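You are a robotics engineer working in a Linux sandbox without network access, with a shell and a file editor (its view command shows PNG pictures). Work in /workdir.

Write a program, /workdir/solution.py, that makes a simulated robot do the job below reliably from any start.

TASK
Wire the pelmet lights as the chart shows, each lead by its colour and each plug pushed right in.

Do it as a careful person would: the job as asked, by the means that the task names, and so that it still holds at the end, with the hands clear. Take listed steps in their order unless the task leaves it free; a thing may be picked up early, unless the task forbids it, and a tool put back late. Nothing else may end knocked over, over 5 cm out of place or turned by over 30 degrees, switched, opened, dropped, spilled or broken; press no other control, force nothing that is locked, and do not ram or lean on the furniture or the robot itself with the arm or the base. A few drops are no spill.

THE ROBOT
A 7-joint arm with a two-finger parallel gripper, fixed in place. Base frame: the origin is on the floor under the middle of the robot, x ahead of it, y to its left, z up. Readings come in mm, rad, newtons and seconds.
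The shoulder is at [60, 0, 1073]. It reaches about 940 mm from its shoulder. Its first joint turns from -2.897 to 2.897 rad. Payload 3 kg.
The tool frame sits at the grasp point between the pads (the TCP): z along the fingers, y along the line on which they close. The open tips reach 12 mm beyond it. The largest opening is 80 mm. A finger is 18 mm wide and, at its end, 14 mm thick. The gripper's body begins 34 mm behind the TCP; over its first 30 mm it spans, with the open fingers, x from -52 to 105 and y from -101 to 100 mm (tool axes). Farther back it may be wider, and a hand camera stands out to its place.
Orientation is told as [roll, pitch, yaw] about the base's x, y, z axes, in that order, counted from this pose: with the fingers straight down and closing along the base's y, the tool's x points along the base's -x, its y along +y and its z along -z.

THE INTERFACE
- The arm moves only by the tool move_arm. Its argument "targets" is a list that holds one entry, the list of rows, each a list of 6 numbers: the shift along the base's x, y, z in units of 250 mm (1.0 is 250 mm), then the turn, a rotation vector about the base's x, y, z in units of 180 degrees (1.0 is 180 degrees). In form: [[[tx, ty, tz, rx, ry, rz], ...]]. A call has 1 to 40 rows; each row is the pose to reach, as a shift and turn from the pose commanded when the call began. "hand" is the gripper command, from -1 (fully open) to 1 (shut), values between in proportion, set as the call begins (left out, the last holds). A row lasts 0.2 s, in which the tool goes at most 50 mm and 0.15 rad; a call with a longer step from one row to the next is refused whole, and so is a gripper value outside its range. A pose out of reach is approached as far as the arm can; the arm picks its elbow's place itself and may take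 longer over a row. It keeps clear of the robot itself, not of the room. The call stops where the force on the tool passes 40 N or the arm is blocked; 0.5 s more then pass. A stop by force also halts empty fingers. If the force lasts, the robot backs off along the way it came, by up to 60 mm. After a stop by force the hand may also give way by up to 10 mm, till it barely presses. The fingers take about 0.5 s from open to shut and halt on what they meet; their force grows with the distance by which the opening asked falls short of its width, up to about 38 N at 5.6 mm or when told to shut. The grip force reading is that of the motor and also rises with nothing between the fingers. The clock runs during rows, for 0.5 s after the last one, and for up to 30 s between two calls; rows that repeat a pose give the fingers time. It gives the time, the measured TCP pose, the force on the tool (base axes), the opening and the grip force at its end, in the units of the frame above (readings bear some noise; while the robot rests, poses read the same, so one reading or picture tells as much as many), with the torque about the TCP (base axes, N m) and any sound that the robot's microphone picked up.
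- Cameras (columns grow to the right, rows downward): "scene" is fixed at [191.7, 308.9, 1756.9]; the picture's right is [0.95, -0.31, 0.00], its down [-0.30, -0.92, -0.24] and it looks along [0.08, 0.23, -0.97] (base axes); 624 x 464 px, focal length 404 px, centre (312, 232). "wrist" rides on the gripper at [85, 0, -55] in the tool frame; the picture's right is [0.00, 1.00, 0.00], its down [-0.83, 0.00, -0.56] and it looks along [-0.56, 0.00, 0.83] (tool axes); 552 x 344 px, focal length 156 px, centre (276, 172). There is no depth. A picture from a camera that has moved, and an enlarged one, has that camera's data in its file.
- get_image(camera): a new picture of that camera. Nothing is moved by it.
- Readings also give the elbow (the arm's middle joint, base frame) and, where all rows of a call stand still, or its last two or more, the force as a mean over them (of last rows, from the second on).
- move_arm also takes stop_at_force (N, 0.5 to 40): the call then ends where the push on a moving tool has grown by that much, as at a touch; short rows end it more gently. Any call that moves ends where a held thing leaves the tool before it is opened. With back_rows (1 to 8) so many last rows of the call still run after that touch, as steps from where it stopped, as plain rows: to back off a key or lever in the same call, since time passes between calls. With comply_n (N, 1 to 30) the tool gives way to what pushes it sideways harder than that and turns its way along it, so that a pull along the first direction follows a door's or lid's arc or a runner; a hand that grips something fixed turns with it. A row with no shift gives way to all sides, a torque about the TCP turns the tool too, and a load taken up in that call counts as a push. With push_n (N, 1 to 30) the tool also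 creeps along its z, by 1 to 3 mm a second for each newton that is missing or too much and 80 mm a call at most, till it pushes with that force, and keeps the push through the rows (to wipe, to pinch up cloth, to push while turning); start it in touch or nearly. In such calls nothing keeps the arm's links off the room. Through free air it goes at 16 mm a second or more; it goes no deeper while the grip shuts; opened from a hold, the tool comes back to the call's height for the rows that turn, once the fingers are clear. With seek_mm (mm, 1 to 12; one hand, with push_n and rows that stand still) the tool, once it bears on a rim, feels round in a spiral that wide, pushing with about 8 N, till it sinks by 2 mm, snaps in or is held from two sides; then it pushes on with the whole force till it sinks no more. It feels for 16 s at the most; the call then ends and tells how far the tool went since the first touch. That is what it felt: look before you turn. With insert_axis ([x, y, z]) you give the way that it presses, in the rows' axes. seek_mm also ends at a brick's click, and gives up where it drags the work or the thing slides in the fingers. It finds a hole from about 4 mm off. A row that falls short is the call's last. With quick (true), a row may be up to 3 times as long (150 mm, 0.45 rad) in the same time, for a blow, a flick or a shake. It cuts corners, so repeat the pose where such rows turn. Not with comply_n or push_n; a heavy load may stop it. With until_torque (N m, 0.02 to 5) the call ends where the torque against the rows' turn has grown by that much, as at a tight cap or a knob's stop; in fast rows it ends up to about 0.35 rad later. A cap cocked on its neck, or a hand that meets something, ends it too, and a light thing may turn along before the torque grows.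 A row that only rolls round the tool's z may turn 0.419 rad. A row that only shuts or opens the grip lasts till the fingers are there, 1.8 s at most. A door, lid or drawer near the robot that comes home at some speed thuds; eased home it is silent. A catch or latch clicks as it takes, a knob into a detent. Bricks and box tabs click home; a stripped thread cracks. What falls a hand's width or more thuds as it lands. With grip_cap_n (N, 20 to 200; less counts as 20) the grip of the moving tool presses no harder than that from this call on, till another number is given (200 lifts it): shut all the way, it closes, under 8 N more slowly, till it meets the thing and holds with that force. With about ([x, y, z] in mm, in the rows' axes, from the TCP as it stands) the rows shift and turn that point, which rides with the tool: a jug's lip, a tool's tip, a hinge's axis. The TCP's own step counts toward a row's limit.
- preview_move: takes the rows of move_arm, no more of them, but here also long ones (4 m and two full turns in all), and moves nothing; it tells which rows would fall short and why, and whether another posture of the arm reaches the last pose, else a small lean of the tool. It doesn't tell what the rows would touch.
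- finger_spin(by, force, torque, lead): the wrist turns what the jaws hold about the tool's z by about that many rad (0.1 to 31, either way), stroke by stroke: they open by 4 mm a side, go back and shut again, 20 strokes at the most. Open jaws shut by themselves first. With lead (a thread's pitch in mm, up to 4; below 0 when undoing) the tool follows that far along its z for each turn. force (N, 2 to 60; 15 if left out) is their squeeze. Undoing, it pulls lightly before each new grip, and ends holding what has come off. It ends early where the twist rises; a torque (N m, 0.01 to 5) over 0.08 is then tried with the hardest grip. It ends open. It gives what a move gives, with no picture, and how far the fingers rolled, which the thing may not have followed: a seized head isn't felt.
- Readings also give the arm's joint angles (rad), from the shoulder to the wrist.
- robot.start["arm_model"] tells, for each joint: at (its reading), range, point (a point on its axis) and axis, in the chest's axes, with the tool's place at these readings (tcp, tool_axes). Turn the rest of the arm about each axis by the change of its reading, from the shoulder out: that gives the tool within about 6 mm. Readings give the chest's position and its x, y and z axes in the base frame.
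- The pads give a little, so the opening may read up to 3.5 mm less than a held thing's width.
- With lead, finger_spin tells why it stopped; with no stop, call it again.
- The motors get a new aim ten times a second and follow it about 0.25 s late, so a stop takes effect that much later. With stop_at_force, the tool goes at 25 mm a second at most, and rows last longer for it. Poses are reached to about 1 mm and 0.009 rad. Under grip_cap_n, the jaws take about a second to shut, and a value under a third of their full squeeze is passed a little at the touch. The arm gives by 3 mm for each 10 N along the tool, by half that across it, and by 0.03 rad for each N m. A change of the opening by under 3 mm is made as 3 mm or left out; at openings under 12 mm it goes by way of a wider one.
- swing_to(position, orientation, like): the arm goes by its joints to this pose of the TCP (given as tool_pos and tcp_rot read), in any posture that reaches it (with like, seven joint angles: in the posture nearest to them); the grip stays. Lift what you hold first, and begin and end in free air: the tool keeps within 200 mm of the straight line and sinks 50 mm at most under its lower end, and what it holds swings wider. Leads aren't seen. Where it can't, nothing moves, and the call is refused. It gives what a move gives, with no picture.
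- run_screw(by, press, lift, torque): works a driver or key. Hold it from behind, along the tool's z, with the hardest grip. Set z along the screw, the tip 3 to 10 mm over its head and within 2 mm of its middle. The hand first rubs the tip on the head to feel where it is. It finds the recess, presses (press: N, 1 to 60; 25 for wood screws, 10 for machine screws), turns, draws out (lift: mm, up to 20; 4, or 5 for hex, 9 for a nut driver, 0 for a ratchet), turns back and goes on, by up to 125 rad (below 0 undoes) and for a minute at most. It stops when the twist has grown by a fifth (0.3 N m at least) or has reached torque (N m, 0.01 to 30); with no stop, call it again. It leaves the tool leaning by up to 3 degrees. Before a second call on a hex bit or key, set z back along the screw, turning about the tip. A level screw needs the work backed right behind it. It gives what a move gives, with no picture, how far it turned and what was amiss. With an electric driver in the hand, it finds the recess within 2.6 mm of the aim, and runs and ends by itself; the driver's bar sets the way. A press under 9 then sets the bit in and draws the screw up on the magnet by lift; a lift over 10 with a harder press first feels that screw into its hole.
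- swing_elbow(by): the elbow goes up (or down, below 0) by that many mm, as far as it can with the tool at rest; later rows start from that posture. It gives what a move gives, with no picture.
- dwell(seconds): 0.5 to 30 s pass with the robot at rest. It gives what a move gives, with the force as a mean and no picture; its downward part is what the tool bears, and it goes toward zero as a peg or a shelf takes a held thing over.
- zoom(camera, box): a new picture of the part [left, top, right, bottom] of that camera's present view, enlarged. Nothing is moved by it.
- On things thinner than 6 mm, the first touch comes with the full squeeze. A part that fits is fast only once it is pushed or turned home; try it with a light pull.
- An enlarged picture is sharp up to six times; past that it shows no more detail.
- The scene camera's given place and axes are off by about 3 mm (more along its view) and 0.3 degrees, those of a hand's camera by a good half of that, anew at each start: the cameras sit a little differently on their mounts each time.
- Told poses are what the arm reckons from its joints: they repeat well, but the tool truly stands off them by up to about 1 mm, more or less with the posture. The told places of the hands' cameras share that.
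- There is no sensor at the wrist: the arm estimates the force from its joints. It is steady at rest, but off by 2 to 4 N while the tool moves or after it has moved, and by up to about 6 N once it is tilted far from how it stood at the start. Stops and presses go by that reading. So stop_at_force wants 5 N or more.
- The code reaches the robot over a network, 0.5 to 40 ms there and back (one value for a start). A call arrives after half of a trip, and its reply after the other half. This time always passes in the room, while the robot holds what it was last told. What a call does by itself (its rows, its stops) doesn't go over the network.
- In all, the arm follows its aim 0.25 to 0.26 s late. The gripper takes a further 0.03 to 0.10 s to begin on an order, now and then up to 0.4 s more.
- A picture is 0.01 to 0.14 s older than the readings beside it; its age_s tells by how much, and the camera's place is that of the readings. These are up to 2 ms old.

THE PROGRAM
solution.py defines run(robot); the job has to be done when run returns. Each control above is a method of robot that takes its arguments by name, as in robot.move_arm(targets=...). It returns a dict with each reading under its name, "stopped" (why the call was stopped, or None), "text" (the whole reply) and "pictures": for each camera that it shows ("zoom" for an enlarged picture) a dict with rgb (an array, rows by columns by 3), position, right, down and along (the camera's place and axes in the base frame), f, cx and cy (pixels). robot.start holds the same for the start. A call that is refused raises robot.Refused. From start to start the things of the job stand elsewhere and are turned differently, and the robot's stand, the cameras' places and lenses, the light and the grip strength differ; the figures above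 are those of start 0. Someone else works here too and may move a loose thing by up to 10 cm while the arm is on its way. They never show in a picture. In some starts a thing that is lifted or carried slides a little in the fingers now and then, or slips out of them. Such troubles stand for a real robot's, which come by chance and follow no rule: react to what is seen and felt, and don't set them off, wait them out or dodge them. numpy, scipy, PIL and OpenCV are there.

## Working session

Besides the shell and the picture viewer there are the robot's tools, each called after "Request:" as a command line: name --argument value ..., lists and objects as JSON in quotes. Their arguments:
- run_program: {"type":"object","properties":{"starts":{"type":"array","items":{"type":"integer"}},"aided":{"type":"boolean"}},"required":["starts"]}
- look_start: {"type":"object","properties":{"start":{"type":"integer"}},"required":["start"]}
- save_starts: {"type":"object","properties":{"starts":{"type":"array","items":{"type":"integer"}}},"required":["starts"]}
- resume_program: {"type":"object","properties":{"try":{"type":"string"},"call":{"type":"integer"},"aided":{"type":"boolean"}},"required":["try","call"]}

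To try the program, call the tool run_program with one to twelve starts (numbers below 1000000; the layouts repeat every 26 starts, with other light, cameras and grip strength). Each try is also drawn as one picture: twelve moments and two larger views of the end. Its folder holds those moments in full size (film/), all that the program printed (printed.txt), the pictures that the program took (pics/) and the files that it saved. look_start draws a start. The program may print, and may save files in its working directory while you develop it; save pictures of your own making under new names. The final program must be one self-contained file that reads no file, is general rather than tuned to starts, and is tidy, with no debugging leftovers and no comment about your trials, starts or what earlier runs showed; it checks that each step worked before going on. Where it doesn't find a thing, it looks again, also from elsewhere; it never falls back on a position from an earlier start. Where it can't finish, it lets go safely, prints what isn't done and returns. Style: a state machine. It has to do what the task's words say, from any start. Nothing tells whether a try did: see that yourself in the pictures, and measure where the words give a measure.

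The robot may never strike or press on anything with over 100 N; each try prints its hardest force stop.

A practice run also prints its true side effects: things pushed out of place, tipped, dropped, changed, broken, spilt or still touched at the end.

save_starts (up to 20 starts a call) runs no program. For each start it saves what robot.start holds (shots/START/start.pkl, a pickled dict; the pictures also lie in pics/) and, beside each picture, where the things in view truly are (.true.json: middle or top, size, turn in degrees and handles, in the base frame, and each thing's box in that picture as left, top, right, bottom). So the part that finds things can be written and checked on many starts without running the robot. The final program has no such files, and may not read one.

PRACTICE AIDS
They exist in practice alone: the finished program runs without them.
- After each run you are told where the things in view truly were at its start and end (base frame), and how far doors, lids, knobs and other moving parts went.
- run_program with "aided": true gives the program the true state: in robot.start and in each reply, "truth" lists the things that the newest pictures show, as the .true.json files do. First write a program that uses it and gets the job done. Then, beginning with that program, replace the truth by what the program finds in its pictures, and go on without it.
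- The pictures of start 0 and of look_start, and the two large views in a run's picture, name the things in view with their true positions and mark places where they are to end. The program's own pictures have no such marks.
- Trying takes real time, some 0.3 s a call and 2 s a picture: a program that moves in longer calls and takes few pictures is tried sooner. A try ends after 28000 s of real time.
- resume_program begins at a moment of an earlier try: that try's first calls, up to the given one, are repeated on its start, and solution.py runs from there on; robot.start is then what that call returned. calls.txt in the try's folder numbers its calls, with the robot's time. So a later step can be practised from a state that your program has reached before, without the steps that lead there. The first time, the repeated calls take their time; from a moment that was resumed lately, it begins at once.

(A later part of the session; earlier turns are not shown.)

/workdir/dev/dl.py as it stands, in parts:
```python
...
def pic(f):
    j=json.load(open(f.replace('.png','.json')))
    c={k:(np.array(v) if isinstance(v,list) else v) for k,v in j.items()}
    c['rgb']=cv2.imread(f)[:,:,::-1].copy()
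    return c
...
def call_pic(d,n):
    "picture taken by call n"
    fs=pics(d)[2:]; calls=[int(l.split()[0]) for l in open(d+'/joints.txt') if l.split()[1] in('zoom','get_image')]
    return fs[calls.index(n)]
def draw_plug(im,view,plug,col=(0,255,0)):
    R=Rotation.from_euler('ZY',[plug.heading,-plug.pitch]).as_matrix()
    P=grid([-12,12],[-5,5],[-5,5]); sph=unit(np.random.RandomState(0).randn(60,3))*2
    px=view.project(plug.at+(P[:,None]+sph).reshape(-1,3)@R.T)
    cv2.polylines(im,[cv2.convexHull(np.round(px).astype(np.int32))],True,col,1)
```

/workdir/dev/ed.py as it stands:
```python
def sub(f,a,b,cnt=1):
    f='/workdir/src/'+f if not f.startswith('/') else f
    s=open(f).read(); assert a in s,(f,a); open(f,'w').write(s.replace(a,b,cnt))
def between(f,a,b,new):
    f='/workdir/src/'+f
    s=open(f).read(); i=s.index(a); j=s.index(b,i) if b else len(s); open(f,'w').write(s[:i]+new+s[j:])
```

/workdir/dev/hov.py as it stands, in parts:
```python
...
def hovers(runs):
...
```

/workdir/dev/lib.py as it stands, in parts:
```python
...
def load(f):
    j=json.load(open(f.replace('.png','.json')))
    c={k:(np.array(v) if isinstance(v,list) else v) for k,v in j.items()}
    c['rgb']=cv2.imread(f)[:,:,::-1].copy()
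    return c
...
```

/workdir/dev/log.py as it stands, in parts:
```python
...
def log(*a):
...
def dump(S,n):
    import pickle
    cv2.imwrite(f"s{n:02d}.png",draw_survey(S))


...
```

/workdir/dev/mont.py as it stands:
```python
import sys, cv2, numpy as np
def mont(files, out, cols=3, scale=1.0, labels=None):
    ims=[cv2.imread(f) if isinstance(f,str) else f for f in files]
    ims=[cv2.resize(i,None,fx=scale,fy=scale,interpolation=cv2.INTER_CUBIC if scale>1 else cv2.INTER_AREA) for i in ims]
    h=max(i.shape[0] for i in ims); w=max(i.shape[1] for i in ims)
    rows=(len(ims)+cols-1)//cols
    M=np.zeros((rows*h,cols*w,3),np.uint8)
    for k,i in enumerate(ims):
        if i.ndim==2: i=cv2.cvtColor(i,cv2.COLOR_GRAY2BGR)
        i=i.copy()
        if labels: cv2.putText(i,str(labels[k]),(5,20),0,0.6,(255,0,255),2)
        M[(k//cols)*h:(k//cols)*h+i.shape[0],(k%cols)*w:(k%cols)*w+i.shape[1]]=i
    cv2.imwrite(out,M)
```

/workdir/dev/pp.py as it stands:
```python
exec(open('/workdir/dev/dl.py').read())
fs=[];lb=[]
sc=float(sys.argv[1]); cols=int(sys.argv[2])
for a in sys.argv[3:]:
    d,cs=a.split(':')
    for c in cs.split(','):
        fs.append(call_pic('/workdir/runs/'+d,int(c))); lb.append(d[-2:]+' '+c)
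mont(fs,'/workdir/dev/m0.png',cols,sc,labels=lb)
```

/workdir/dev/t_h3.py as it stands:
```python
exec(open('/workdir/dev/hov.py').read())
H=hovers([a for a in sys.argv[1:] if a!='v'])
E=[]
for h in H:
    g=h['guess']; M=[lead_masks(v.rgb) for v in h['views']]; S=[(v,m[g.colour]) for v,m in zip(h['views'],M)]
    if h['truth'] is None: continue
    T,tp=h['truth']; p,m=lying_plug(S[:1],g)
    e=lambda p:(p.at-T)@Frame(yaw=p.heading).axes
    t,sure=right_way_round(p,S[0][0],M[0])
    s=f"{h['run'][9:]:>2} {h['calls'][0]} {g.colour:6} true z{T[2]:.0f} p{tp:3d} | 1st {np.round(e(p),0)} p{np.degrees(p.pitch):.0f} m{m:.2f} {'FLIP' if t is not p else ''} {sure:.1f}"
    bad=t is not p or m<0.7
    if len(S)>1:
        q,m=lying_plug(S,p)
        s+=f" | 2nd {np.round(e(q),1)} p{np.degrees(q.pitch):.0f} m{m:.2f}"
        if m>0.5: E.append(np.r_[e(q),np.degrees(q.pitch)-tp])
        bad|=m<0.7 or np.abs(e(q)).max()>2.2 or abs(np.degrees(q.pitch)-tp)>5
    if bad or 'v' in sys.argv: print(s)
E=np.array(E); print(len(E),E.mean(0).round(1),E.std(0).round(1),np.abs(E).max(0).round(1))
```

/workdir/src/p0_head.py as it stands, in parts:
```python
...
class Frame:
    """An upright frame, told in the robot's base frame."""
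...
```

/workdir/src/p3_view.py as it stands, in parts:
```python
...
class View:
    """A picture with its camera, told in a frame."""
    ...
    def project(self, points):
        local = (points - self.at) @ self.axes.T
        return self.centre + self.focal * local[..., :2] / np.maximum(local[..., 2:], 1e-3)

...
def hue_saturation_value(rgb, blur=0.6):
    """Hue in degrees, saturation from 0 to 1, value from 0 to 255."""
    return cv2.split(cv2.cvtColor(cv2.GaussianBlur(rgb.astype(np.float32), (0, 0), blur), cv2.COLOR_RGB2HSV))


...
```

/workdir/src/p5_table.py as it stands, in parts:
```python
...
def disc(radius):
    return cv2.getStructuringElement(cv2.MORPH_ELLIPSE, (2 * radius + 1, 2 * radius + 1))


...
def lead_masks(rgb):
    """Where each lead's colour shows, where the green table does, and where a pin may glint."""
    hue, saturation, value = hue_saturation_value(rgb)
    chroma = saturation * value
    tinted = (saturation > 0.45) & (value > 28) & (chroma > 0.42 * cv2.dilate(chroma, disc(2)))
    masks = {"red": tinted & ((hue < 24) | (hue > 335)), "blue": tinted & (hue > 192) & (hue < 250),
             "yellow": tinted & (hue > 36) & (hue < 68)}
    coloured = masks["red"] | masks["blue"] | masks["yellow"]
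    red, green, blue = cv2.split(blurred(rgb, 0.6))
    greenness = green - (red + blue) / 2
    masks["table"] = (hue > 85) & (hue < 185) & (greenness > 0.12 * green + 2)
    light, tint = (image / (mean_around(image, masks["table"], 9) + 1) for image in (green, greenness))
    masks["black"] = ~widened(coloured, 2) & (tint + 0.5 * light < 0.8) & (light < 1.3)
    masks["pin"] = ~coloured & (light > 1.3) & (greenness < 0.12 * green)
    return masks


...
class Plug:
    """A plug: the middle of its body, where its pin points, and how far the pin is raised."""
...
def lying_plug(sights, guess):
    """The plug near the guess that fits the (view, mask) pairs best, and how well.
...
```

```bash
cd /workdir && cat > dev/pr.py <<'E'
import re,sys,glob
import numpy as np
rows=[]
for pre in sys.argv[1:]:
  for d in sorted(glob.glob(f'/workdir/runs/{pre}_start*')):
    g={};P={};k=None
    for l in open(d+'/log.txt'):
        m=re.search(r'PLAN.* to (\d)',l)
        if m: k=int(m[1])
        if 'held' in l: P[k]=[re.search(r' p([-\d.]+)\)',l)[1]]
        m=re.search(r'pressed (\d+) (\w+) \[([-\d.]+), ([-\d.]+), ([-\d.]+)\] ([-\d.]+)',l)
        if m: P[k].append(f"{m[1]}{m[2][0]} d{m[4]} z{m[5]} l{float(m[6]):.0f}")
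        if 'true gaps' in l: g.update(eval(l.split('true gaps')[1]))
    ks=np.array(sorted(g)); v=np.array([g[k] for k in ks])
    for k in ks:
        rows.append((d.split('/')[-1],k,g[k]-np.median(v),P.get(k)))
for r in rows:
    if r[2]>0.6 or r[0].endswith('start7') or len(r[3])!=3 or 'F' in r[3][1]: print(r[0],r[1],round(r[2],1),*r[3],sep=' | ')
D=np.array([[float(re.search(r'd([-\d.]+)',x)[1]) for x in r[3][1:3]] for r in rows if len(r[3])==3]); print(D.mean(0),D.std(0))
E
python3 dev/pr.py 030; ls runs/030_start7 | head -20
```

```text
030_start0 | 6 | -0.2 | 3.4 | 22F d7.6 z-0.5 l21 | 30T d10.7 z-0.3 l21
030_start12 | 4 | 1.0 | 1.6 | 22T d8.1 z-0.2 l24 | 30T d8.1 z-0.2 l23
030_start12 | 6 | -0.2 | -1.3 | 22F d8.1 z-0.7 l26 | 30T d12.4 z-0.6 l26
030_start13 | 0 | 1.8 | -3.1 | 22T d5.0 z-0.8 l28 | 30T d5.0 z-0.8 l28
030_start13 | 2 | 0.1 | 0.5 | 22F d7.1 z-0.2 l24 | 30T d9.1 z-0.2 l24
030_start14 | 5 | -0.4 | -1.8 | 22F d10.7 z0.6 l27 | 30T d12.8 z0.3 l27
030_start18 | 6 | 0.0 | -2.3 | 22F d7.9 z-0.4 l27 | 30T d11.2 z-0.4 l27
030_start18 | 7 | -0.1 | 0.3 | 22F d7.0 z-0.6 l25 | 30T d10.9 z-0.4 l24
030_start19 | 1 | 0.8 | 5.2 | 22T d8.4 z-0.0 l19 | 30T d8.4 z-0.1 l19
030_start19 | 2 | 0.8 | -2.1 | 22T d6.2 z0.0 l27 | 30T d6.1 z-0.0 l27
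030_start19 | 5 | -0.0 | 3.4 | 22F d7.2 z-0.2 l21 | 30T d11.5 z-0.3 l22
030_start19 | 6 | 0.0 | 0.0 | 22F d6.1 z-0.4 l25 | 30T d10.3 z-0.6 l25
030_start20 | 4 | 1.0 | -1.0 | 22T d11.0 z-0.2 l26 | 30T d11.0 z-0.2 l26
030_start4 | 4 | 0.0 | 0.0 | 22F d5.2 z0.0 l25 | 30T d8.1 z0.2 l24
030_start7 | 0 | 0.2 | -2.6 | 22T d5.6 z-0.3 l28 | 30T d5.7 z-0.2 l28
030_start7 | 1 | 0.1 | 6.5 | 22F d2.2 z-0.4 l19 | 30T d6.9 z-0.9 l18
030_start7 | 2 | -0.9 | -1.3 | 22T d8.8 z-0.1 l27 | 30T d8.7 z-0.0 l27
030_start7 | 3 | -1.0 | 1.6 | 22T d9.0 z-0.5 l23 | 30T d9.1 z-0.5 l23
030_start7 | 4 | 0.0 | -5.5 | 22F d4.4 z-0.1 l30 | 30T d8.3 z0.2 l30
030_start7 | 5 | 0.0 | 0.3 | 22T d7.7 z-0.0 l25 | 30T d7.7 z-0.1 l25
030_start7 | 6 | 0.0 | 1.3 | 22T d9.5 z0.0 l24 | 30T d9.5 z-0.1 l24
030_start7 | 7 | -0.1 | -2.1 | 22T d8.5 z-0.6 l27 | 30T d8.6 z-0.6 l27
030_start9 | 3 | 1.0 | 1.0 | 22T d5.5 z0.3 l23 | 30T d5.5 z0.2 l23
030_start9 | 7 | 0.1 | 0.8 | 22F d7.0 z-0.5 l24 | 30T d11.3 z-0.7 l24
[ 9.51458333 10.02083333] [2.0261303  1.69342581]
calls.txt
film
film.png
joints.txt
log.txt
pics
printed.txt
s01.png
s02.png
s03.png
s04.png
s05.png
s06.png
s07.png
s08.png
s09.png
s10.png
s11.png
s12.png
s13.png
```

```bash
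cd /workdir && for r in "030_start20 255 375" "030_start23 85 145" "030_start9 255 300" "030_start9 360 440" "030_start7 425 645"; do echo "== $r"; set -- $r; awk -F'[][]' -v a=$2 -v b=$3 '$2>=a && $2<=b' runs/$1/log.txt | grep -E "PLAN|hover|lies|TROUBLE|cable off|shut" | cut -c1-120; done
```

```text
== 030_start20 255 375
[264] PLAN black (183.1,-275.0,12.0 h39 l0 r0) slack 42.00 twist 0.00 False to None 
[270] cable off by [-7.3, 9.2, 16.3] 1
[273] shut 0.00 0.14
[273] TROUBLE the fingers shut to 0 mm, which is not what they were to hold
[285] PLAN black (211.6,-244.0,16.5 h45 l0 r0) slack 0.00 twist 0.00 False to None raised
[288] hover black(213.8,-243.4,15.0 h44 p-40.0) 0.81 0.00
[288]    lies [211.3, -245.3, 8.2] tilt 90
[290] hover black(212.2,-244.9,18.1 h43 p-40.6) 0.77 0.97
[290]    lies [211.3, -245.3, 8.2] tilt 90
[293] shut 17.90 0.44
[293] TROUBLE the fingers shut to 18 mm, which is not what they were to hold
[305] PLAN black (172.2,-275.2,12.0 h-15 l0 r0) slack 54.00 twist 0.00 False to None 
[311] cable off by [3.2, 11.7, 12.9] 2
[314] shut 0.00 0.15
[314] TROUBLE the fingers shut to 0 mm, which is not what they were to hold
[326] PLAN black (208.5,-222.3,19.2 h-107 l25 r0) slack 0.00 twist 0.00 True to None raised
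[329] hover black(207.3,-230.0,9.0 h59 p-10.0) 0.69 2.56
[329]    lies [207.3, -227.3, 8.2] tilt 90
[331] hover black(207.6,-227.5,8.3 h70 p6.6) 0.44 0.70
[331]    lies [207.3, -227.3, 8.2] tilt 90
[331] TROUBLE the black plug is not where it was seen
[343] PLAN black (193.2,-266.4,12.0 h59 l0 r0) slack 42.00 twist 0.00 False to None 
[349] cable off by [-10.8, 6.4, 12.9] 1
[352] shut 0.00 0.60
[352] TROUBLE the fingers shut to 0 mm, which is not what they were to hold
[364] PLAN black (234.4,-241.5,13.6 h65 l25 r0) slack 0.00 twist 0.00 False to 2 
[367] hover black(237.3,-236.3,7.0 h66 p0.0) 0.93 1.38
[367]    lies [235.3, -237.3, 6.2] tilt 90
[369] hover black(237.8,-235.6,7.0 h66 p0.0) 0.87 0.42
[369]    lies [235.3, -237.3, 6.2] tilt 90
[372] shut 13.30 0.01
== 030_start23 85 145
[96] PLAN black (296.6,-190.2,16.5 h-7 l0 r0) slack 0.00 twist 0.00 False to None raised
[99] hover black(300.7,-195.1,15.0 h-6 p-40.0) 0.78 0.25
[99]    lies [298.1, -193.9, 17.4] tilt 37
[99] TROUBLE the black plug lies out of reach
[111] PLAN black (250.0,-190.0,14.7 h-3 l25 r0) slack 48.00 twist 0.00 False to None 
[117] cable off by [-0.5, -9.3, 42.9] 2
[120] shut 0.00 -0.07
[120] TROUBLE the fingers shut to 0 mm, which is not what they were to hold
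[132] PLAN black (299.9,-179.0,16.5 h-49 l0 r0) slack 0.00 twist -35.00 False to None raised
[135] hover black(301.3,-182.0,7.0 h-11 p0.0) 0.65 2.39
[135]    lies [299.6, -181.2, 8.4] tilt 89
[137] hover black(301.6,-182.4,7.0 h-12 p0.0) 0.67 1.63
[137]    lies [299.6, -181.2, 8.4] tilt 89
[140] shut 13.20 -0.06
== 030_start9 255 300
[264] PLAN red (-180.2,-179.8,16.5 h175 l0 r0) slack 0.00 twist 0.00 False to None raised
[267] hover red(-153.0,-182.2,11.0 h170 p-20.0) 0.87 2.35
[267]    lies [-155.2, -181.5, 5.5] tilt 90
[267] TROUBLE the red plug is not where it was seen
[279] PLAN red (-138.5,-178.6,14.7 h-146 l-25 r0) slack 42.00 twist 20.00 False to None 
[285] cable off by [0.0, -0.2, 24.2] 1
[288] shut 0.00 0.47
[288] TROUBLE the fingers shut to 0 mm, which is not what they were to hold
[300] PLAN red (-246.9,-196.5,12.0 h-0 l0 r0) slack 54.00 twist 0.00 False to None 
== 030_start9 360 440
[365] PLAN red (-193.3,-245.4,13.6 h-95 l25 r0) slack 0.00 twist 0.00 False to 3 
[369] hover red(-193.3,-250.4,7.0 h-95 p0.0) 0.92 1.95
[369]    lies [-194.2, -249.5, 5.5] tilt 90
[371] hover red(-193.6,-250.2,7.0 h-97 p0.0) 0.49 1.59
[371]    lies [-194.2, -249.5, 5.5] tilt 90
[371] TROUBLE the red plug is not where it was seen
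[383] PLAN red (-193.4,-245.3,13.6 h-95 l25 r0) slack 0.00 twist 0.00 False to 3 
[387] hover red(-193.5,-250.3,7.0 h-95 p0.0) 0.92 1.90
[387]    lies [-194.2, -249.5, 5.5] tilt 90
[389] hover red(-193.6,-250.5,7.0 h-96 p0.0) 0.42 1.54
[389]    lies [-194.2, -249.5, 5.5] tilt 90
[389] TROUBLE the red plug is not where it was seen
[401] PLAN red (-186.1,-210.7,14.7 h-134 l25 r0) slack 42.00 twist 0.00 False to None 
[407] cable off by [6.5, -6.3, 22.0] 1
[410] shut 0.00 0.63
[410] TROUBLE the fingers shut to 0 mm, which is not what they were to hold
[422] PLAN red (-191.8,-215.9,12.0 h-86 l0 r0) slack 30.00 twist 0.00 False to None 
[429] cable off by [0.6, 0.0, 5.8] 2
[432] shut 4.60 1.69
== 030_start7 425 645
[436] PLAN blue (186.7,-223.0,16.5 h-0 l0 r0) slack 0.00 twist 0.00 False to None raised
[439] hover blue(187.4,-221.8,15.0 h-2 p-40.0) 0.85 0.00
[439]    lies [185.7, -221.5, 8.4] tilt 84
[441] hover blue(185.1,-221.8,15.7 h-2 p-28.4) 0.84 2.35
[441]    lies [185.7, -221.5, 8.4] tilt 84
[444] shut 17.70 -0.09
[444] TROUBLE the fingers shut to 18 mm, which is not what they were to hold
[456] PLAN blue (134.3,-212.2,12.0 h-23 l0 r0) slack 54.00 twist 0.00 False to None 
[462] cable off by [0.5, 1.3, 10.6] 1
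[465] shut 3.30 -1.13
[467] TROUBLE stopped in row 10: the force on the tool changed by as much as was asked; the commanded pose now lies on t
[481] PLAN blue (31.9,-136.7,14.7 h-159 l25 r0) slack 66.00 twist -20.00 True to None 
[487] TROUBLE the blue lead is not where it was seen
[499] PLAN blue (61.8,-86.2,19.2 h79 l25 r0) slack 0.00 twist 0.00 False to None raised
[502] hover blue(62.4,-81.7,7.0 h72 p0.0) 0.88 1.75
[502]    lies [61.7, -82.5, 5.4] tilt 88
[504] hover blue(62.3,-81.7,7.0 h72 p0.0) 0.88 0.82
[504]    lies [61.7, -82.5, 5.4] tilt 89
[507] shut 12.90 0.09
[509] TROUBLE stopped in row 7: the force on the tool changed by as much as was asked; the commanded pose now lies on th
[523] PLAN blue (13.8,-145.2,19.2 h64 l25 r0) slack 0.00 twist -18.00 True to None raised
[526] hover blue(13.7,-123.5,9.0 h-92 p-10.0) 0.47 1.71
[526]    lies [13.7, -120.5, 6.4] tilt 87
[526] TROUBLE the blue plug is not where it was seen
[538] PLAN blue (16.0,-142.2,16.5 h100 l0 r0) slack 0.00 twist 18.00 True to None raised
[541] hover blue(15.2,-126.8,15.0 h-100 p-40.0) 0.93 2.23
[541]    lies [13.7, -120.5, 6.4] tilt 87
[541] TROUBLE the blue plug is not where it was seen
[553] PLAN blue (13.9,-146.5,19.2 h63 l25 r0) slack 0.00 twist -18.00 True to None raised
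[556] hover blue(13.5,-123.8,9.0 h-90 p-10.0) 0.45 1.77
[556]    lies [13.7, -120.5, 6.4] tilt 87
[556] TROUBLE the blue plug is not where it was seen
[568] PLAN blue (21.0,-113.7,12.0 h75 l0 r0) slack 30.00 twist 0.00 True to None 
[574] cable off by [-6.2, 1.6, 3.0] 1
[576] TROUBLE a finger came down on something
[588] PLAN blue (-33.5,-202.0,12.0 h39 l0 r0) slack 90.00 twist 0.00 False to None 
[594] cable off by [-1.4, 1.8, 6.8] 1
[597] shut 2.40 -1.13
[613] PLAN blue (-284.6,-229.8,13.6 h-54 l25 r0) slack 0.00 twist 0.00 False to 4 
[617] hover blue(-282.9,-233.4,7.0 h-51 p0.0) 0.91 2.00
[617]    lies [-283.3, -234.7, 5.4] tilt 90
[619] hover blue(-283.1,-233.4,7.0 h-50 p0.0) 0.47 3.00
[619]    lies [-283.3, -234.7, 5.4] tilt 90
[619] TROUBLE the blue plug is not where it was seen
[631] PLAN blue (-284.2,-230.1,13.6 h-53 l25 r0) slack 0.00 twist 0.00 False to 4 
[635] hover blue(-282.5,-233.6,7.0 h-51 p0.0) 0.91 2.00
[635]    lies [-283.3, -234.7, 5.4] tilt 90
[637] hover blue(-282.7,-233.6,7.0 h-50 p0.0) 0.55 3.00
[637]    lies [-283.3, -234.7, 5.4] tilt 90
[640] shut 13.20 -0.23
```

```bash
cd /workdir && python3 dev/pp.py 0.62 4 030_start20:268,270,288,290 030_start9:283,285,369,371 030_start7:439,441,617,619 030_start7:526,541 030_start23:115,117
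```

```text
(no output)
```

View /workdir/dev/m0.png

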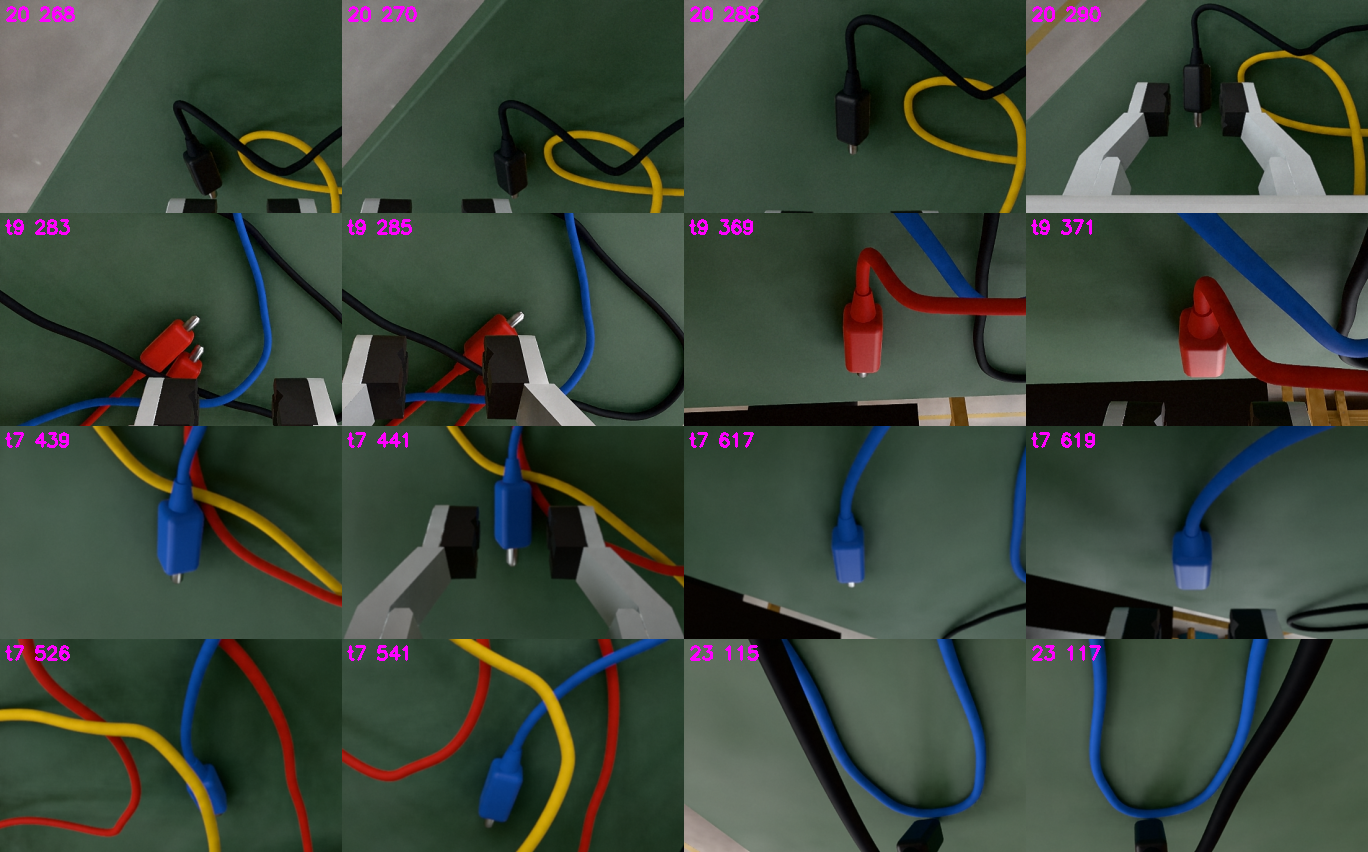

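```bash
cd /workdir && python3 - <<'E'
import re,glob
for d in sorted(glob.glob('runs/0[23]*_start*/log.txt')):
    L=open(d).read().splitlines()
    for i,l in enumerate(L):
        m=re.search(r'cable off by \[([-\d.]+), ([-\d.]+), ([-\d.]+)\] (\d)',l)
        if m and float(m[3])>9: print(d[5:-8],l,'|',L[i+1][:50])
E
cat > dev/gl.py <<'E'
exec(open('/workdir/dev/dl.py').read())
for run,c,px in (('030_start9',371,(286,232)),('030_start9',369,(288,228)),('030_start7',619,(268,232)),('030_start7',617,(264,228))):
    rgb=pic(call_pic('/workdir/runs/'+run,c))['rgb']; h,s,v=hue_saturation_value(rgb)
    x,y=px
    print(run,c,[(int(h[y+d,x]),round(float(s[y+d,x]),2),int(v[y+d,x])) for d in range(-40,41,8)])
E
python3 dev/gl.py; cat dev/hov.py
```

```text
022_start1 [124] cable off by [-0.0, -0.0, 16.1] 1 | [127] shut 2.60 -0.36
022_start1 [379] cable off by [-0.1, 0.2, 16.5] 1 | [382] shut 3.30 0.00
022_start3 [94] cable off by [-0.1, -0.1, 12.5] 1 | [97] shut 2.80 -0.06
022_start3 [314] cable off by [-0.0, 0.2, 29.5] 1 | [317] shut 2.80 -0.59
022_start3 [344] cable off by [-0.1, 2.0, 18.8] 1 | [347] shut 2.60 -0.14
027_start11 [254] cable off by [3.2, 1.0, 13.2] 1 | [257] shut 2.60 0.08
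027_start16 [62] cable off by [0.4, -3.3, 49.7] 1 | [65] shut 2.60 -0.10
027_start16 [353] cable off by [0.4, 1.8, 12.5] 1 | [356] shut 2.20 0.04
027_start17 [126] cable off by [0.0, 4.7, 47.0] 1 | [129] shut 2.60 -0.07
027_start17 [213] cable off by [0.2, 0.7, 15.4] 1 | [216] shut 2.60 -0.37
027_start17 [326] cable off by [5.8, -4.0, 32.3] 1 | [329] shut 2.60 0.14
027_start17 [486] cable off by [-1.2, -0.8, 11.0] 2 | [489] shut 2.30 -0.98
027_start2 [158] cable off by [-0.0, -4.5, 49.2] 1 | [161] shut 2.40 0.77
027_start2 [317] cable off by [0.0, 0.0, 12.8] 1 | [320] shut 2.40 -0.01
027_start21 [344] cable off by [-1.9, 3.4, 18.8] 1 | [347] shut 2.60 0.35
027_start22 [60] cable off by [-0.1, 0.3, 10.1] 1 | [63] shut 2.50 -0.67
027_start22 [119] cable off by [12.5, -5.6, 42.1] 1 | [122] shut 2.10 -0.21
027_start6 [91] cable off by [-1.1, 3.3, 23.7] 1 | [94] shut 2.20 0.56
027_start6 [179] cable off by [-1.4, -4.2, 26.7] 1 | [182] shut 2.60 -0.36
030_start13 [178] cable off by [0.3, 3.3, 19.1] 2 | [181] shut 2.50 0.26
030_start19 [399] cable off by [-0.2, 1.7, 12.3] 2 | [402] shut 2.30 0.12
030_start19 [463] cable off by [-0.2, 3.8, 32.9] 1 | [466] shut 2.30 0.23
030_start20 [270] cable off by [-7.3, 9.2, 16.3] 1 | [273] shut 0.00 0.14
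030_start20 [311] cable off by [3.2, 11.7, 12.9] 2 | [314] shut 0.00 0.15
030_start20 [349] cable off by [-10.8, 6.4, 12.9] 1 | [352] shut 0.00 0.60
030_start23 [117] cable off by [-0.5, -9.3, 42.9] 2 | [120] shut 0.00 -0.07
030_start4 [179] cable off by [0.0, 1.1, 13.8] 1 | [182] shut 2.00 0.14
030_start7 [462] cable off by [0.5, 1.3, 10.6] 1 | [465] shut 3.30 -1.13
030_start9 [285] cable off by [0.0, -0.2, 24.2] 1 | [288] shut 0.00 0.47
030_start9 [407] cable off by [6.5, -6.3, 22.0] 1 | [410] shut 0.00 0.63
030_start9 371 [(2, 0.9, 122), (4, 0.95, 113), (5, 0.98, 86), (4, 0.98, 91), (0, 0.41, 172), (0, 0.4, 180), (0, 0.4, 183), (359, 0.4, 188), (359, 0.42, 202), (5, 0.31, 183), (24, 0.67, 12)]
030_start9 369 [(4, 0.97, 111), (2, 0.73, 154), (1, 0.72, 158), (1, 0.7, 160), (2, 0.7, 159), (1, 0.68, 160), (1, 0.67, 164), (1, 0.66, 166), (1, 0.65, 167), (338, 0.01, 191), (132, 0.16, 94)]
030_start7 619 [(217, 0.87, 123), (216, 0.88, 117), (216, 0.91, 115), (216, 0.93, 107), (219, 0.77, 119), (224, 0.4, 168), (223, 0.39, 171), (223, 0.38, 171), (224, 0.36, 172), (209, 0.24, 123), (143, 0.15, 103)]
030_start7 617 [(216, 0.93, 108), (216, 0.92, 121), (221, 0.66, 155), (221, 0.64, 157), (221, 0.64, 157), (222, 0.61, 158), (222, 0.6, 159), (222, 0.58, 160), (223, 0.41, 152), (139, 0.19, 90), (137, 0.21, 93)]
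exec(open('/workdir/dev/dl.py').read())
def hovers(runs):
    out=[]
    for run in runs:
        d='/workdir/runs/'+run; F=frame_of(d); ce=cam_of(d); plugs=[]; cur=None
        for l in open(d+'/log.txt'):
            n=int(l[1:l.index(']')])
            if 'SURVEY' in l:
                plugs=[Plug(m[0],np.array([float(v) for v in m[1:4]]),rad(float(m[4]))) for m in re.findall(r'(\w+)\(([-\d.]+),([-\d.]+),([-\d.]+) h([-\d]+)',l)]
            m=re.search(r'PLAN (\w+) \(([-\d.]+),([-\d.]+).*slack 0.00',l)
            if m:
                at=np.array([float(m[2]),float(m[3]),7]); cur=dict(run=run,guess=min((p for p in plugs if p.colour==m[1]),key=lambda p:np.linalg.norm(p.at-at)),views=[],calls=[],truth=None); out.append(cur)
            if ' hover ' in l: cur['views'].append(View(pic(call_pic(d,n)),F).corrected(ce)); cur['calls'].append(n)
            m=re.search(r'lies (\[.*\]) tilt (\d+)',l)
            if m: cur['truth']=(np.array(json.loads(m[1]))+[0,0,1.8],int(m[2])-90)
    return out
```

```bash
cd /workdir && (time python3 dev/t_h3.py 030_start{0,4,7,8,9,12,13,14,18,19,20,23} > dev/h_before.txt) 2>&1 | grep real; cat dev/h_before.txt | cut -c1-150; python3 - <<'E'
exec(open('/workdir/dev/dl.py').read())
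# saturation of the bright (white) parts in start pictures
for d in sorted(glob.glob('/workdir/runs/0[23]*_start*')):
    f=d+'/pics/000_wrist.png'
    if not os.path.exists(d+'/log.txt') or d[14:17] not in('022','027','030'): continue
    h,s,v=hue_saturation_value(pic(f)['rgb']); r=(slice(300,340),slice(150,400))
    print(d[14:],int(np.median(h[r])),round(float(np.median(s[r])),2),int(np.median(v[r])),end='; ')
E
```

```text
real	0m24.395s
 0 81 black  true z7 p  0 | 1st [-1.  1.  2.] p-10 m0.85  0.4 | 2nd [-0.8  0.9  0.2] p0 m0.53
 0 265 yellow true z7 p  0 | 1st [-1.  2.  2.] p-10 m0.90  2.3 | 2nd [-3.6  1.   4.6] p-7 m0.91
 0 401 red    true z7 p  0 | 1st [ 1. -0.  0.] p0 m0.86  2.8 | 2nd [-1.5 -0.4  3.2] p0 m0.91
 0 423 red    true z8 p  0 | 1st [ 3. -0. -1.] p0 m0.88  2.0 | 2nd [ 2.8 -0.7 -0.8] p0 m0.88
 7 129 black  true z7 p -1 | 1st [ 0. -1. -0.] p0 m0.94  1.0 | 2nd [-1.1 -0.6  3.2] p-17 m0.84
 7 189 red    true z7 p  0 | 1st [3. 1. 8.] p-40 m0.94  3.0 | 2nd [1.9 1.1 4.1] p-22 m0.74
 7 439 blue   true z10 p -6 | 1st [ 1.  2. -1.] p-10 m0.80  2.1 | 2nd [-0.4 -0.3  6.4] p-33 m0.85
 7 526 blue   true z8 p -3 | 1st [3. 0. 1.] p-10 m0.47 FLIP 1.7
 7 541 blue   true z8 p -3 | 1st [6. 3. 7.] p-40 m0.93 FLIP 2.2
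 7 556 blue   true z8 p -3 | 1st [ 3. -0.  1.] p-10 m0.45 FLIP 1.7
 7 617 blue   true z7 p  0 | 1st [-1.  1. -0.] p0 m0.91  2.0 | 2nd [-0.8  1.1 -0.2] p0 m0.53
 7 635 blue   true z7 p  0 | 1st [-0.  1. -0.] p0 m0.91  2.0 | 2nd [-0.5  1.1 -0.2] p0 m0.55
 8 81 black  true z7 p  0 | 1st [2. 2. 0.] p0 m0.90  1.4 | 2nd [-0.7  2.1  1.4] p5 m0.93
 8 352 blue   true z10 p-12 | 1st [ 3.  1. -1.] p-10 m0.91  1.2 | 2nd [2.3 1.2 0. ] p-13 m0.90
 9 267 red    true z7 p  0 | 1st [-1.  0.  4.] p-20 m0.86 FLIP 2.0
 9 369 red    true z7 p  0 | 1st [ 1.  1. -0.] p0 m0.92  1.9 | 2nd [ 0.6  0.6 -0.3] p0 m0.49
 9 387 red    true z7 p  0 | 1st [ 1.  1. -0.] p0 m0.92  1.9 | 2nd [-0.4  0.5  0.5] p-1 m0.57
 9 450 red    true z8 p  0 | 1st [3. 0. 1.] p-10 m0.85  1.1 | 2nd [-2.4  0.6  3.1] p-7 m0.86
12 58 blue   true z7 p  0 | 1st [ 2. -1. -0.] p0 m0.92  2.0 | 2nd [ 2.2 -0.5 -0.2] p0 m0.91
12 156 black  true z9 p  0 | 1st [ 3.  0. -2.] p0 m0.84  1.4 | 2nd [ 0.8  0.4 -1.1] p-5 m0.86
12 248 red    true z7 p  0 | 1st [-7.  0.  6.] p-30 m0.92  0.1 | 2nd [-5.3  0.3  4.8] p-25 m0.84
12 277 red    true z8 p -3 | 1st [ 2. -0. -1.] p0 m0.92  2.0 | 2nd [ 2.2 -0.2 -1.2] p0 m0.90
14 113 black  true z7 p  0 | 1st [ 2. -1. -0.] p0 m0.88  1.5 | 2nd [ 2.4 -0.7 -0.2] p0 m0.92
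14 141 red    true z7 p  0 | 1st [ 1. -1.  4.] p-20 m0.98  1.6 | 2nd [ 0.8 -0.6  4.4] p-23 m1.00
19 108 black  true z5 p  0 | 1st [-3.  1.  4.] p-10 m0.67  1.6 | 2nd [-0.8  0.4  1.7] p0 m0.57
19 195 red    true z5 p  0 | 1st [-1.  0.  2.] p0 m0.91  2.0 | 2nd [-3.6  0.3  4.7] p0 m0.88
20 288 black  true z10 p  0 | 1st [ 3. -0.  5.] p-40 m0.81  0.0 | 2nd [ 0.9 -0.3  8.1] p-41 m0.77
20 329 black  true z10 p  0 | 1st [-2. -1. -1.] p-10 m0.69  2.6 | 2nd [ 0.3 -1.6  0.9] p5 m0.49
20 367 black  true z8 p  0 | 1st [ 2. -1. -1.] p0 m0.93  1.4 | 2nd [ 2.2 -1.7 -1. ] p0 m0.92
23 135 black  true z10 p -1 | 1st [ 2. -0. -3.] p0 m0.65  2.3 | 2nd [ 2.3 -0.7 -3.2] p0 m0.66
130 [ 0.2  0.1  0.4 -1.1] [1.2 0.7 1.5 5.8] [ 5.3  2.1  8.1 40.6]
022_start1 30 0.07 134; 022_start15 64 0.04 146; 022_start3 342 0.05 171; 022_start5 39 0.04 153; 027_start10 38 0.04 115; 027_start11 283 0.03 180; 027_start16 43 0.08 138; 027_start17 27 0.07 118; 027_start2 40 0.04 132; 027_start21 21 0.09 165; 027_start22 22 0.1 155; 027_start6 118 0.02 126; 030_start0 37 0.04 144; 030_start12 51 0.01 127; 030_start13 27 0.06 135; 030_start14 24 0.06 139; 030_start18 27 0.01 123; 030_start19 25 0.04 130; 030_start20 39 0.04 109; 030_start23 22 0.07 167; 030_start4 29 0.06 125; 030_start7 64 0.03 132; 030_start8 33 0.03 121; 030_start9 23 0.06 151; 
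```

```bash
cd /workdir && cat > dev/hv2.py <<'E'
exec(open('/workdir/dev/hov.py').read())
ims=[]
for a in sys.argv[1:]:
    run,c=a.split(':'); h=next(h for h in hovers([run]) if h['calls'] and h['calls'][0]==int(c))
    g=h['guess']; S=[(v,lead_masks(v.rgb)[g.colour]) for v in h['views']]
    p,m=lying_plug(S[:1],g); q,m=lying_plug(S,p) if len(S)>1 else (p,m)
    print(a,q,m,h['truth'])
    for v,mk in S:
        im=np.clip(v.rgb[:,:,::-1]*1.6,0,255).astype(np.uint8).copy(); im[cv2.Canny(mk.astype(np.uint8)*255,50,100)>0]=(255,255,255); draw_plug(im,v,q)
        x,y=np.clip(v.project(q.at).astype(int),(110,100),(442,244)); ims.append(cv2.resize(im[y-100:y+100,x-110:x+110],None,fx=1.5,fy=1.5))
ims+=[ims[0]*0]*(-len(ims)%4)
cv2.imwrite('/workdir/dev/m0.png',np.vstack([np.hstack(ims[r:r+4]) for r in range(0,len(ims),4)]))
E
python3 - <<'E'
exec(open('/workdir/dev/ed.py').read())
sub('p3_view.py','''    tinted = (saturation > 0.45) & (value > 28) & (chroma > 0.42 * cv2.dilate(chroma, disc(2)))
''','''    glare = value > 1.4 * np.median(value)
    tinted = (saturation > 0.45 - 0.2 * glare) & (value > 28) & (chroma > 0.42 * cv2.dilate(chroma, disc(2)))
''')
E
python3 dev/t_h3.py 030_start{0,4,7,8,9,12,13,14,18,19,20,23} > dev/h_after.txt; diff dev/h_before.txt dev/h_after.txt | cut -c1-130; python3 dev/hv2.py 030_start7:129 030_start7:189 030_start12:248 030_start14:141 030_start0:81 030_start19:108
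```

```text
030_start7:129 Plug(colour='black', at=array([  71.58727863, -166.59530899,   10.37197611]), heading=np.float64(-2.8352873698647874), pitch=np.float64(-0.29321531433504733)) 0.839729837378542 (array([  70.7, -167.5,    7.2]), -1)
030_start7:189 Plug(colour='red', at=array([-151.18455399, -195.11339484,   11.33539786]), heading=np.float64(-0.3150319299849765), pitch=np.float64(-0.3769911184307752)) 0.740249368626777 (array([-153.3, -195.6,    7.2]), 0)
030_start12:248 Plug(colour='red', at=array([-119.88024063, -216.81955366,   12.0178216 ]), heading=np.float64(-0.3604104905368291), pitch=np.float64(-0.4363323129985821)) 0.8391722871748832 (array([-115. , -219. ,    7.2]), 0)
030_start14:141 Plug(colour='red', at=array([ -65.51508575, -237.58159811,   11.61639587]), heading=np.float64(0.07504915783575616), pitch=np.float64(-0.4014257279586958)) 1.0 (array([ -66.4, -237. ,    7.2]), 0)
030_start0:81 Plug(colour='black', at=array([ 252.39239045, -140.33864325,    7.        ]), heading=np.float64(-0.7810348402674624), pitch=np.float64(0.0)) 0.5270528181401111 (array([ 252.3, -141.5,    6.8]), 0)
030_start19:108 Plug(colour='black', at=array([  89.2144915 , -216.03862563,    7.        ]), heading=np.float64(-1.2688543661998781), pitch=np.float64(0.0)) 0.5659455286054388 (array([  89.1, -216.9,    5.3]), 0)Traceback (most recent call last):
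  File "<stdin>", line 2, in <module>
  File "<string>", line 3, in sub
AssertionError: ('/workdir/src/p3_view.py', '    tinted = (saturation > 0.45) & (value > 28) & (chroma > 0.42 * cv2.dilate(chroma, disc(2)))\n')
```

View /workdir/dev/m0.png

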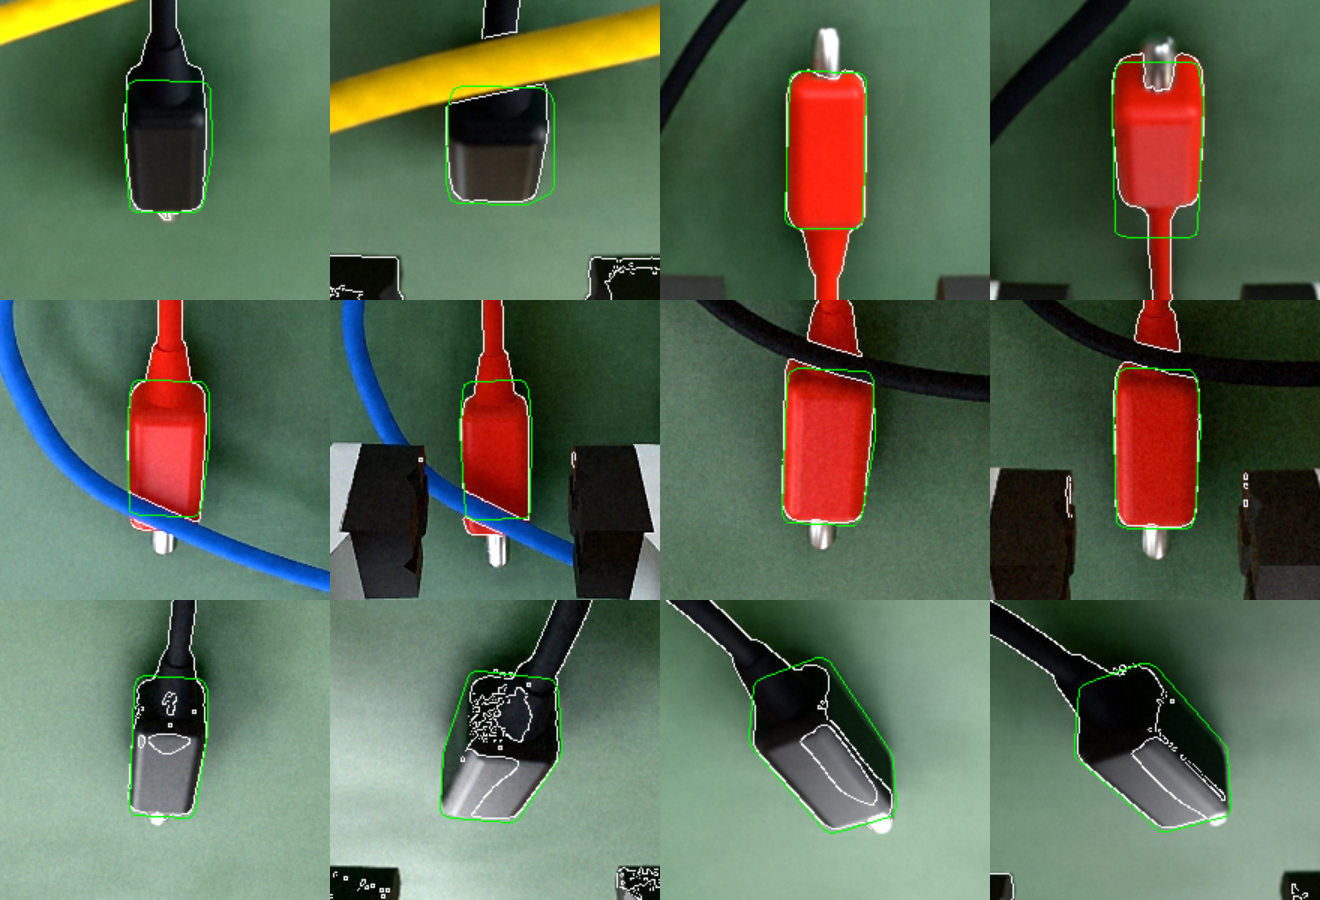

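```bash
cd /workdir && grep -n "def lead_masks" src/*.py && cat > dev/t_h4.py <<'E'
exec(open('/workdir/dev/hov.py').read())
runs=[os.path.basename(d) for p in ('022','027','030') for d in sorted(glob.glob(f'/workdir/runs/{p}_start*'))]
if not os.path.exists('/tmp/H.pkl'):
    H=hovers(runs); pickle.dump([dict(run=h['run'],calls=h['calls'],truth=h['truth'],guess=(h['guess'].colour,h['guess'].at,h['guess'].heading),views=[v.__dict__ for v in h['views']]) for h in H if h['truth'] is not None],open('/tmp/H.pkl','wb'))
H=pickle.load(open('/tmp/H.pkl','rb'))
def mk(d):
    v=View.__new__(View); v.__dict__.update(d); return v
E=[];M2=[]
for h in H:
    g=Plug(*h['guess']); V=[mk(v) for v in h['views']]
    S=[close_sight(v,g.colour) for v in V] if 'close_sight' in globals() else [(v,lead_masks(v.rgb)[g.colour]) for v in V]
    T,tp=h['truth']; p,m=lying_plug(S[:1],g)
    e=lambda p:(p.at-T)@Frame(yaw=p.heading).axes
    s=f"{h['run']:>11} {h['calls'][0]} {g.colour:6} true z{T[2]:.0f} p{tp:3d} | 1st {np.round(e(p),0)} p{np.degrees(p.pitch):.0f} m{m:.2f}"
    bad=m<0.6
    if len(S)>1:
        q,m=lying_plug(S,p); M2.append(m)
        s+=f" | 2nd {np.round(e(q),1)} p{np.degrees(q.pitch):.0f} m{m:.2f}"
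        if m>0.5: E.append(np.r_[e(q),np.degrees(q.pitch)-tp])
        bad|=m<0.65 or np.abs(e(q)).max()>3.3 or abs(np.degrees(q.pitch)-tp)>7
    if bad: print(s)
E=np.array(E); print(len(H),len(M2),len(E),E.mean(0).round(1),E.std(0).round(2),np.abs(E).max(0).round(1),np.mean(M2))
E
python3 dev/t_h4.py
```

```text
src/p5_table.py:22:def lead_masks(rgb):
 022_start1 230 blue   true z12 p-25 | 1st [-1.  0.  1.] p-30 m0.66 | 2nd [ 3.   3.3 -1.5] p-18 m0.25
 022_start3 199 blue   true z10 p -7 | 1st [ 4. -0.  1.] p-20 m0.84 | 2nd [-1.3 -0.1  3.1] p-15 m0.86
 022_start5 279 black  true z13 p-16 | 1st [ 0.  1. -2.] p-20 m0.63 | 2nd [-1.2  1.4  3.6] p-32 m0.61
027_start17 354 red    true z27 p-43 | 1st [ -1.   1. -16.] p-20 m0.47 | 2nd [  4.2   1.  -14.5] p-28 m0.27
 027_start2 337 black  true z7 p  0 | 1st [ 3. -1.  0.] p0 m0.94 | 2nd [ 3.4 -1.1  0.4] p0 m0.91
027_start21 136 red    true z7 p  1 | 1st [-0.  0.  4.] p-20 m0.94 | 2nd [-0.5  0.4  5. ] p-26 m0.91
027_start21 259 black  true z7 p -2 | 1st [-1.  0. -0.] p0 m0.57 | 2nd [-23.9   5.8   1.3] p-7 m0.29
027_start21 274 black  true z7 p -2 | 1st [-4. -1.  2.] p-10 m0.60 | 2nd [-2.2 -0.4  0.9] p-5 m0.54
027_start21 394 blue   true z7 p  0 | 1st [-1.  0. -0.] p0 m0.84 | 2nd [-0.9  0.3 -0.1] p0 m0.58
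027_start21 429 blue   true z8 p -4 | 1st [2. 1. 1.] p-10 m0.91 | 2nd [-2.4  1.1  1.9] p15 m0.84
027_start22 141 black  true z8 p  2 | 1st [ 2. -0. -1.] p0 m0.65 | 2nd [ 2.1 -0.5 -0.8] p0 m0.30
027_start22 156 black  true z8 p  2 | 1st [ 2. -1. -1.] p0 m0.59 | 2nd [ 2.5 -0.3 -0.8] p0 m0.57
 030_start0 81 black  true z7 p  0 | 1st [-1.  1.  2.] p-10 m0.85 | 2nd [-0.8  0.9  0.2] p0 m0.53
 030_start0 265 yellow true z7 p  0 | 1st [-1.  2.  2.] p-10 m0.90 | 2nd [-3.6  1.   4.6] p-7 m0.91
030_start12 248 red    true z7 p  0 | 1st [-7.  0.  6.] p-30 m0.92 | 2nd [-5.3  0.3  4.8] p-25 m0.84
030_start14 141 red    true z7 p  0 | 1st [ 1. -1.  4.] p-20 m0.98 | 2nd [ 0.8 -0.6  4.4] p-23 m1.00
030_start19 108 black  true z5 p  0 | 1st [-3.  1.  4.] p-10 m0.67 | 2nd [-0.8  0.4  1.7] p0 m0.57
030_start19 195 red    true z5 p  0 | 1st [-1.  0.  2.] p0 m0.91 | 2nd [-3.6  0.3  4.7] p0 m0.88
030_start20 288 black  true z10 p  0 | 1st [ 3. -0.  5.] p-40 m0.81 | 2nd [ 0.9 -0.3  8.1] p-41 m0.77
030_start20 329 black  true z10 p  0 | 1st [-2. -1. -1.] p-10 m0.69 | 2nd [ 0.3 -1.6  0.9] p5 m0.49
 030_start7 129 black  true z7 p -1 | 1st [ 0. -1. -0.] p0 m0.94 | 2nd [-1.1 -0.6  3.2] p-17 m0.84
 030_start7 189 red    true z7 p  0 | 1st [3. 1. 8.] p-40 m0.94 | 2nd [1.9 1.1 4.1] p-22 m0.74
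 030_start7 439 blue   true z10 p -6 | 1st [ 1.  2. -1.] p-10 m0.80 | 2nd [-0.4 -0.3  6.4] p-33 m0.85
 030_start7 526 blue   true z8 p -3 | 1st [3. 0. 1.] p-10 m0.47
 030_start7 556 blue   true z8 p -3 | 1st [ 3. -0.  1.] p-10 m0.45
 030_start7 617 blue   true z7 p  0 | 1st [-1.  1. -0.] p0 m0.91 | 2nd [-0.8  1.1 -0.2] p0 m0.53
 030_start7 635 blue   true z7 p  0 | 1st [-0.  1. -0.] p0 m0.91 | 2nd [-0.5  1.1 -0.2] p0 m0.55
 030_start9 369 red    true z7 p  0 | 1st [ 1.  1. -0.] p0 m0.92 | 2nd [ 0.6  0.6 -0.3] p0 m0.49
 030_start9 387 red    true z7 p  0 | 1st [ 1.  1. -0.] p0 m0.92 | 2nd [-0.4  0.5  0.5] p-1 m0.57
261 247 241 [ 0.3  0.   0.1 -0.7] [1.2  0.81 1.31 4.99] [ 5.3  2.2  8.1 40.6] 0.8482687585957903
```

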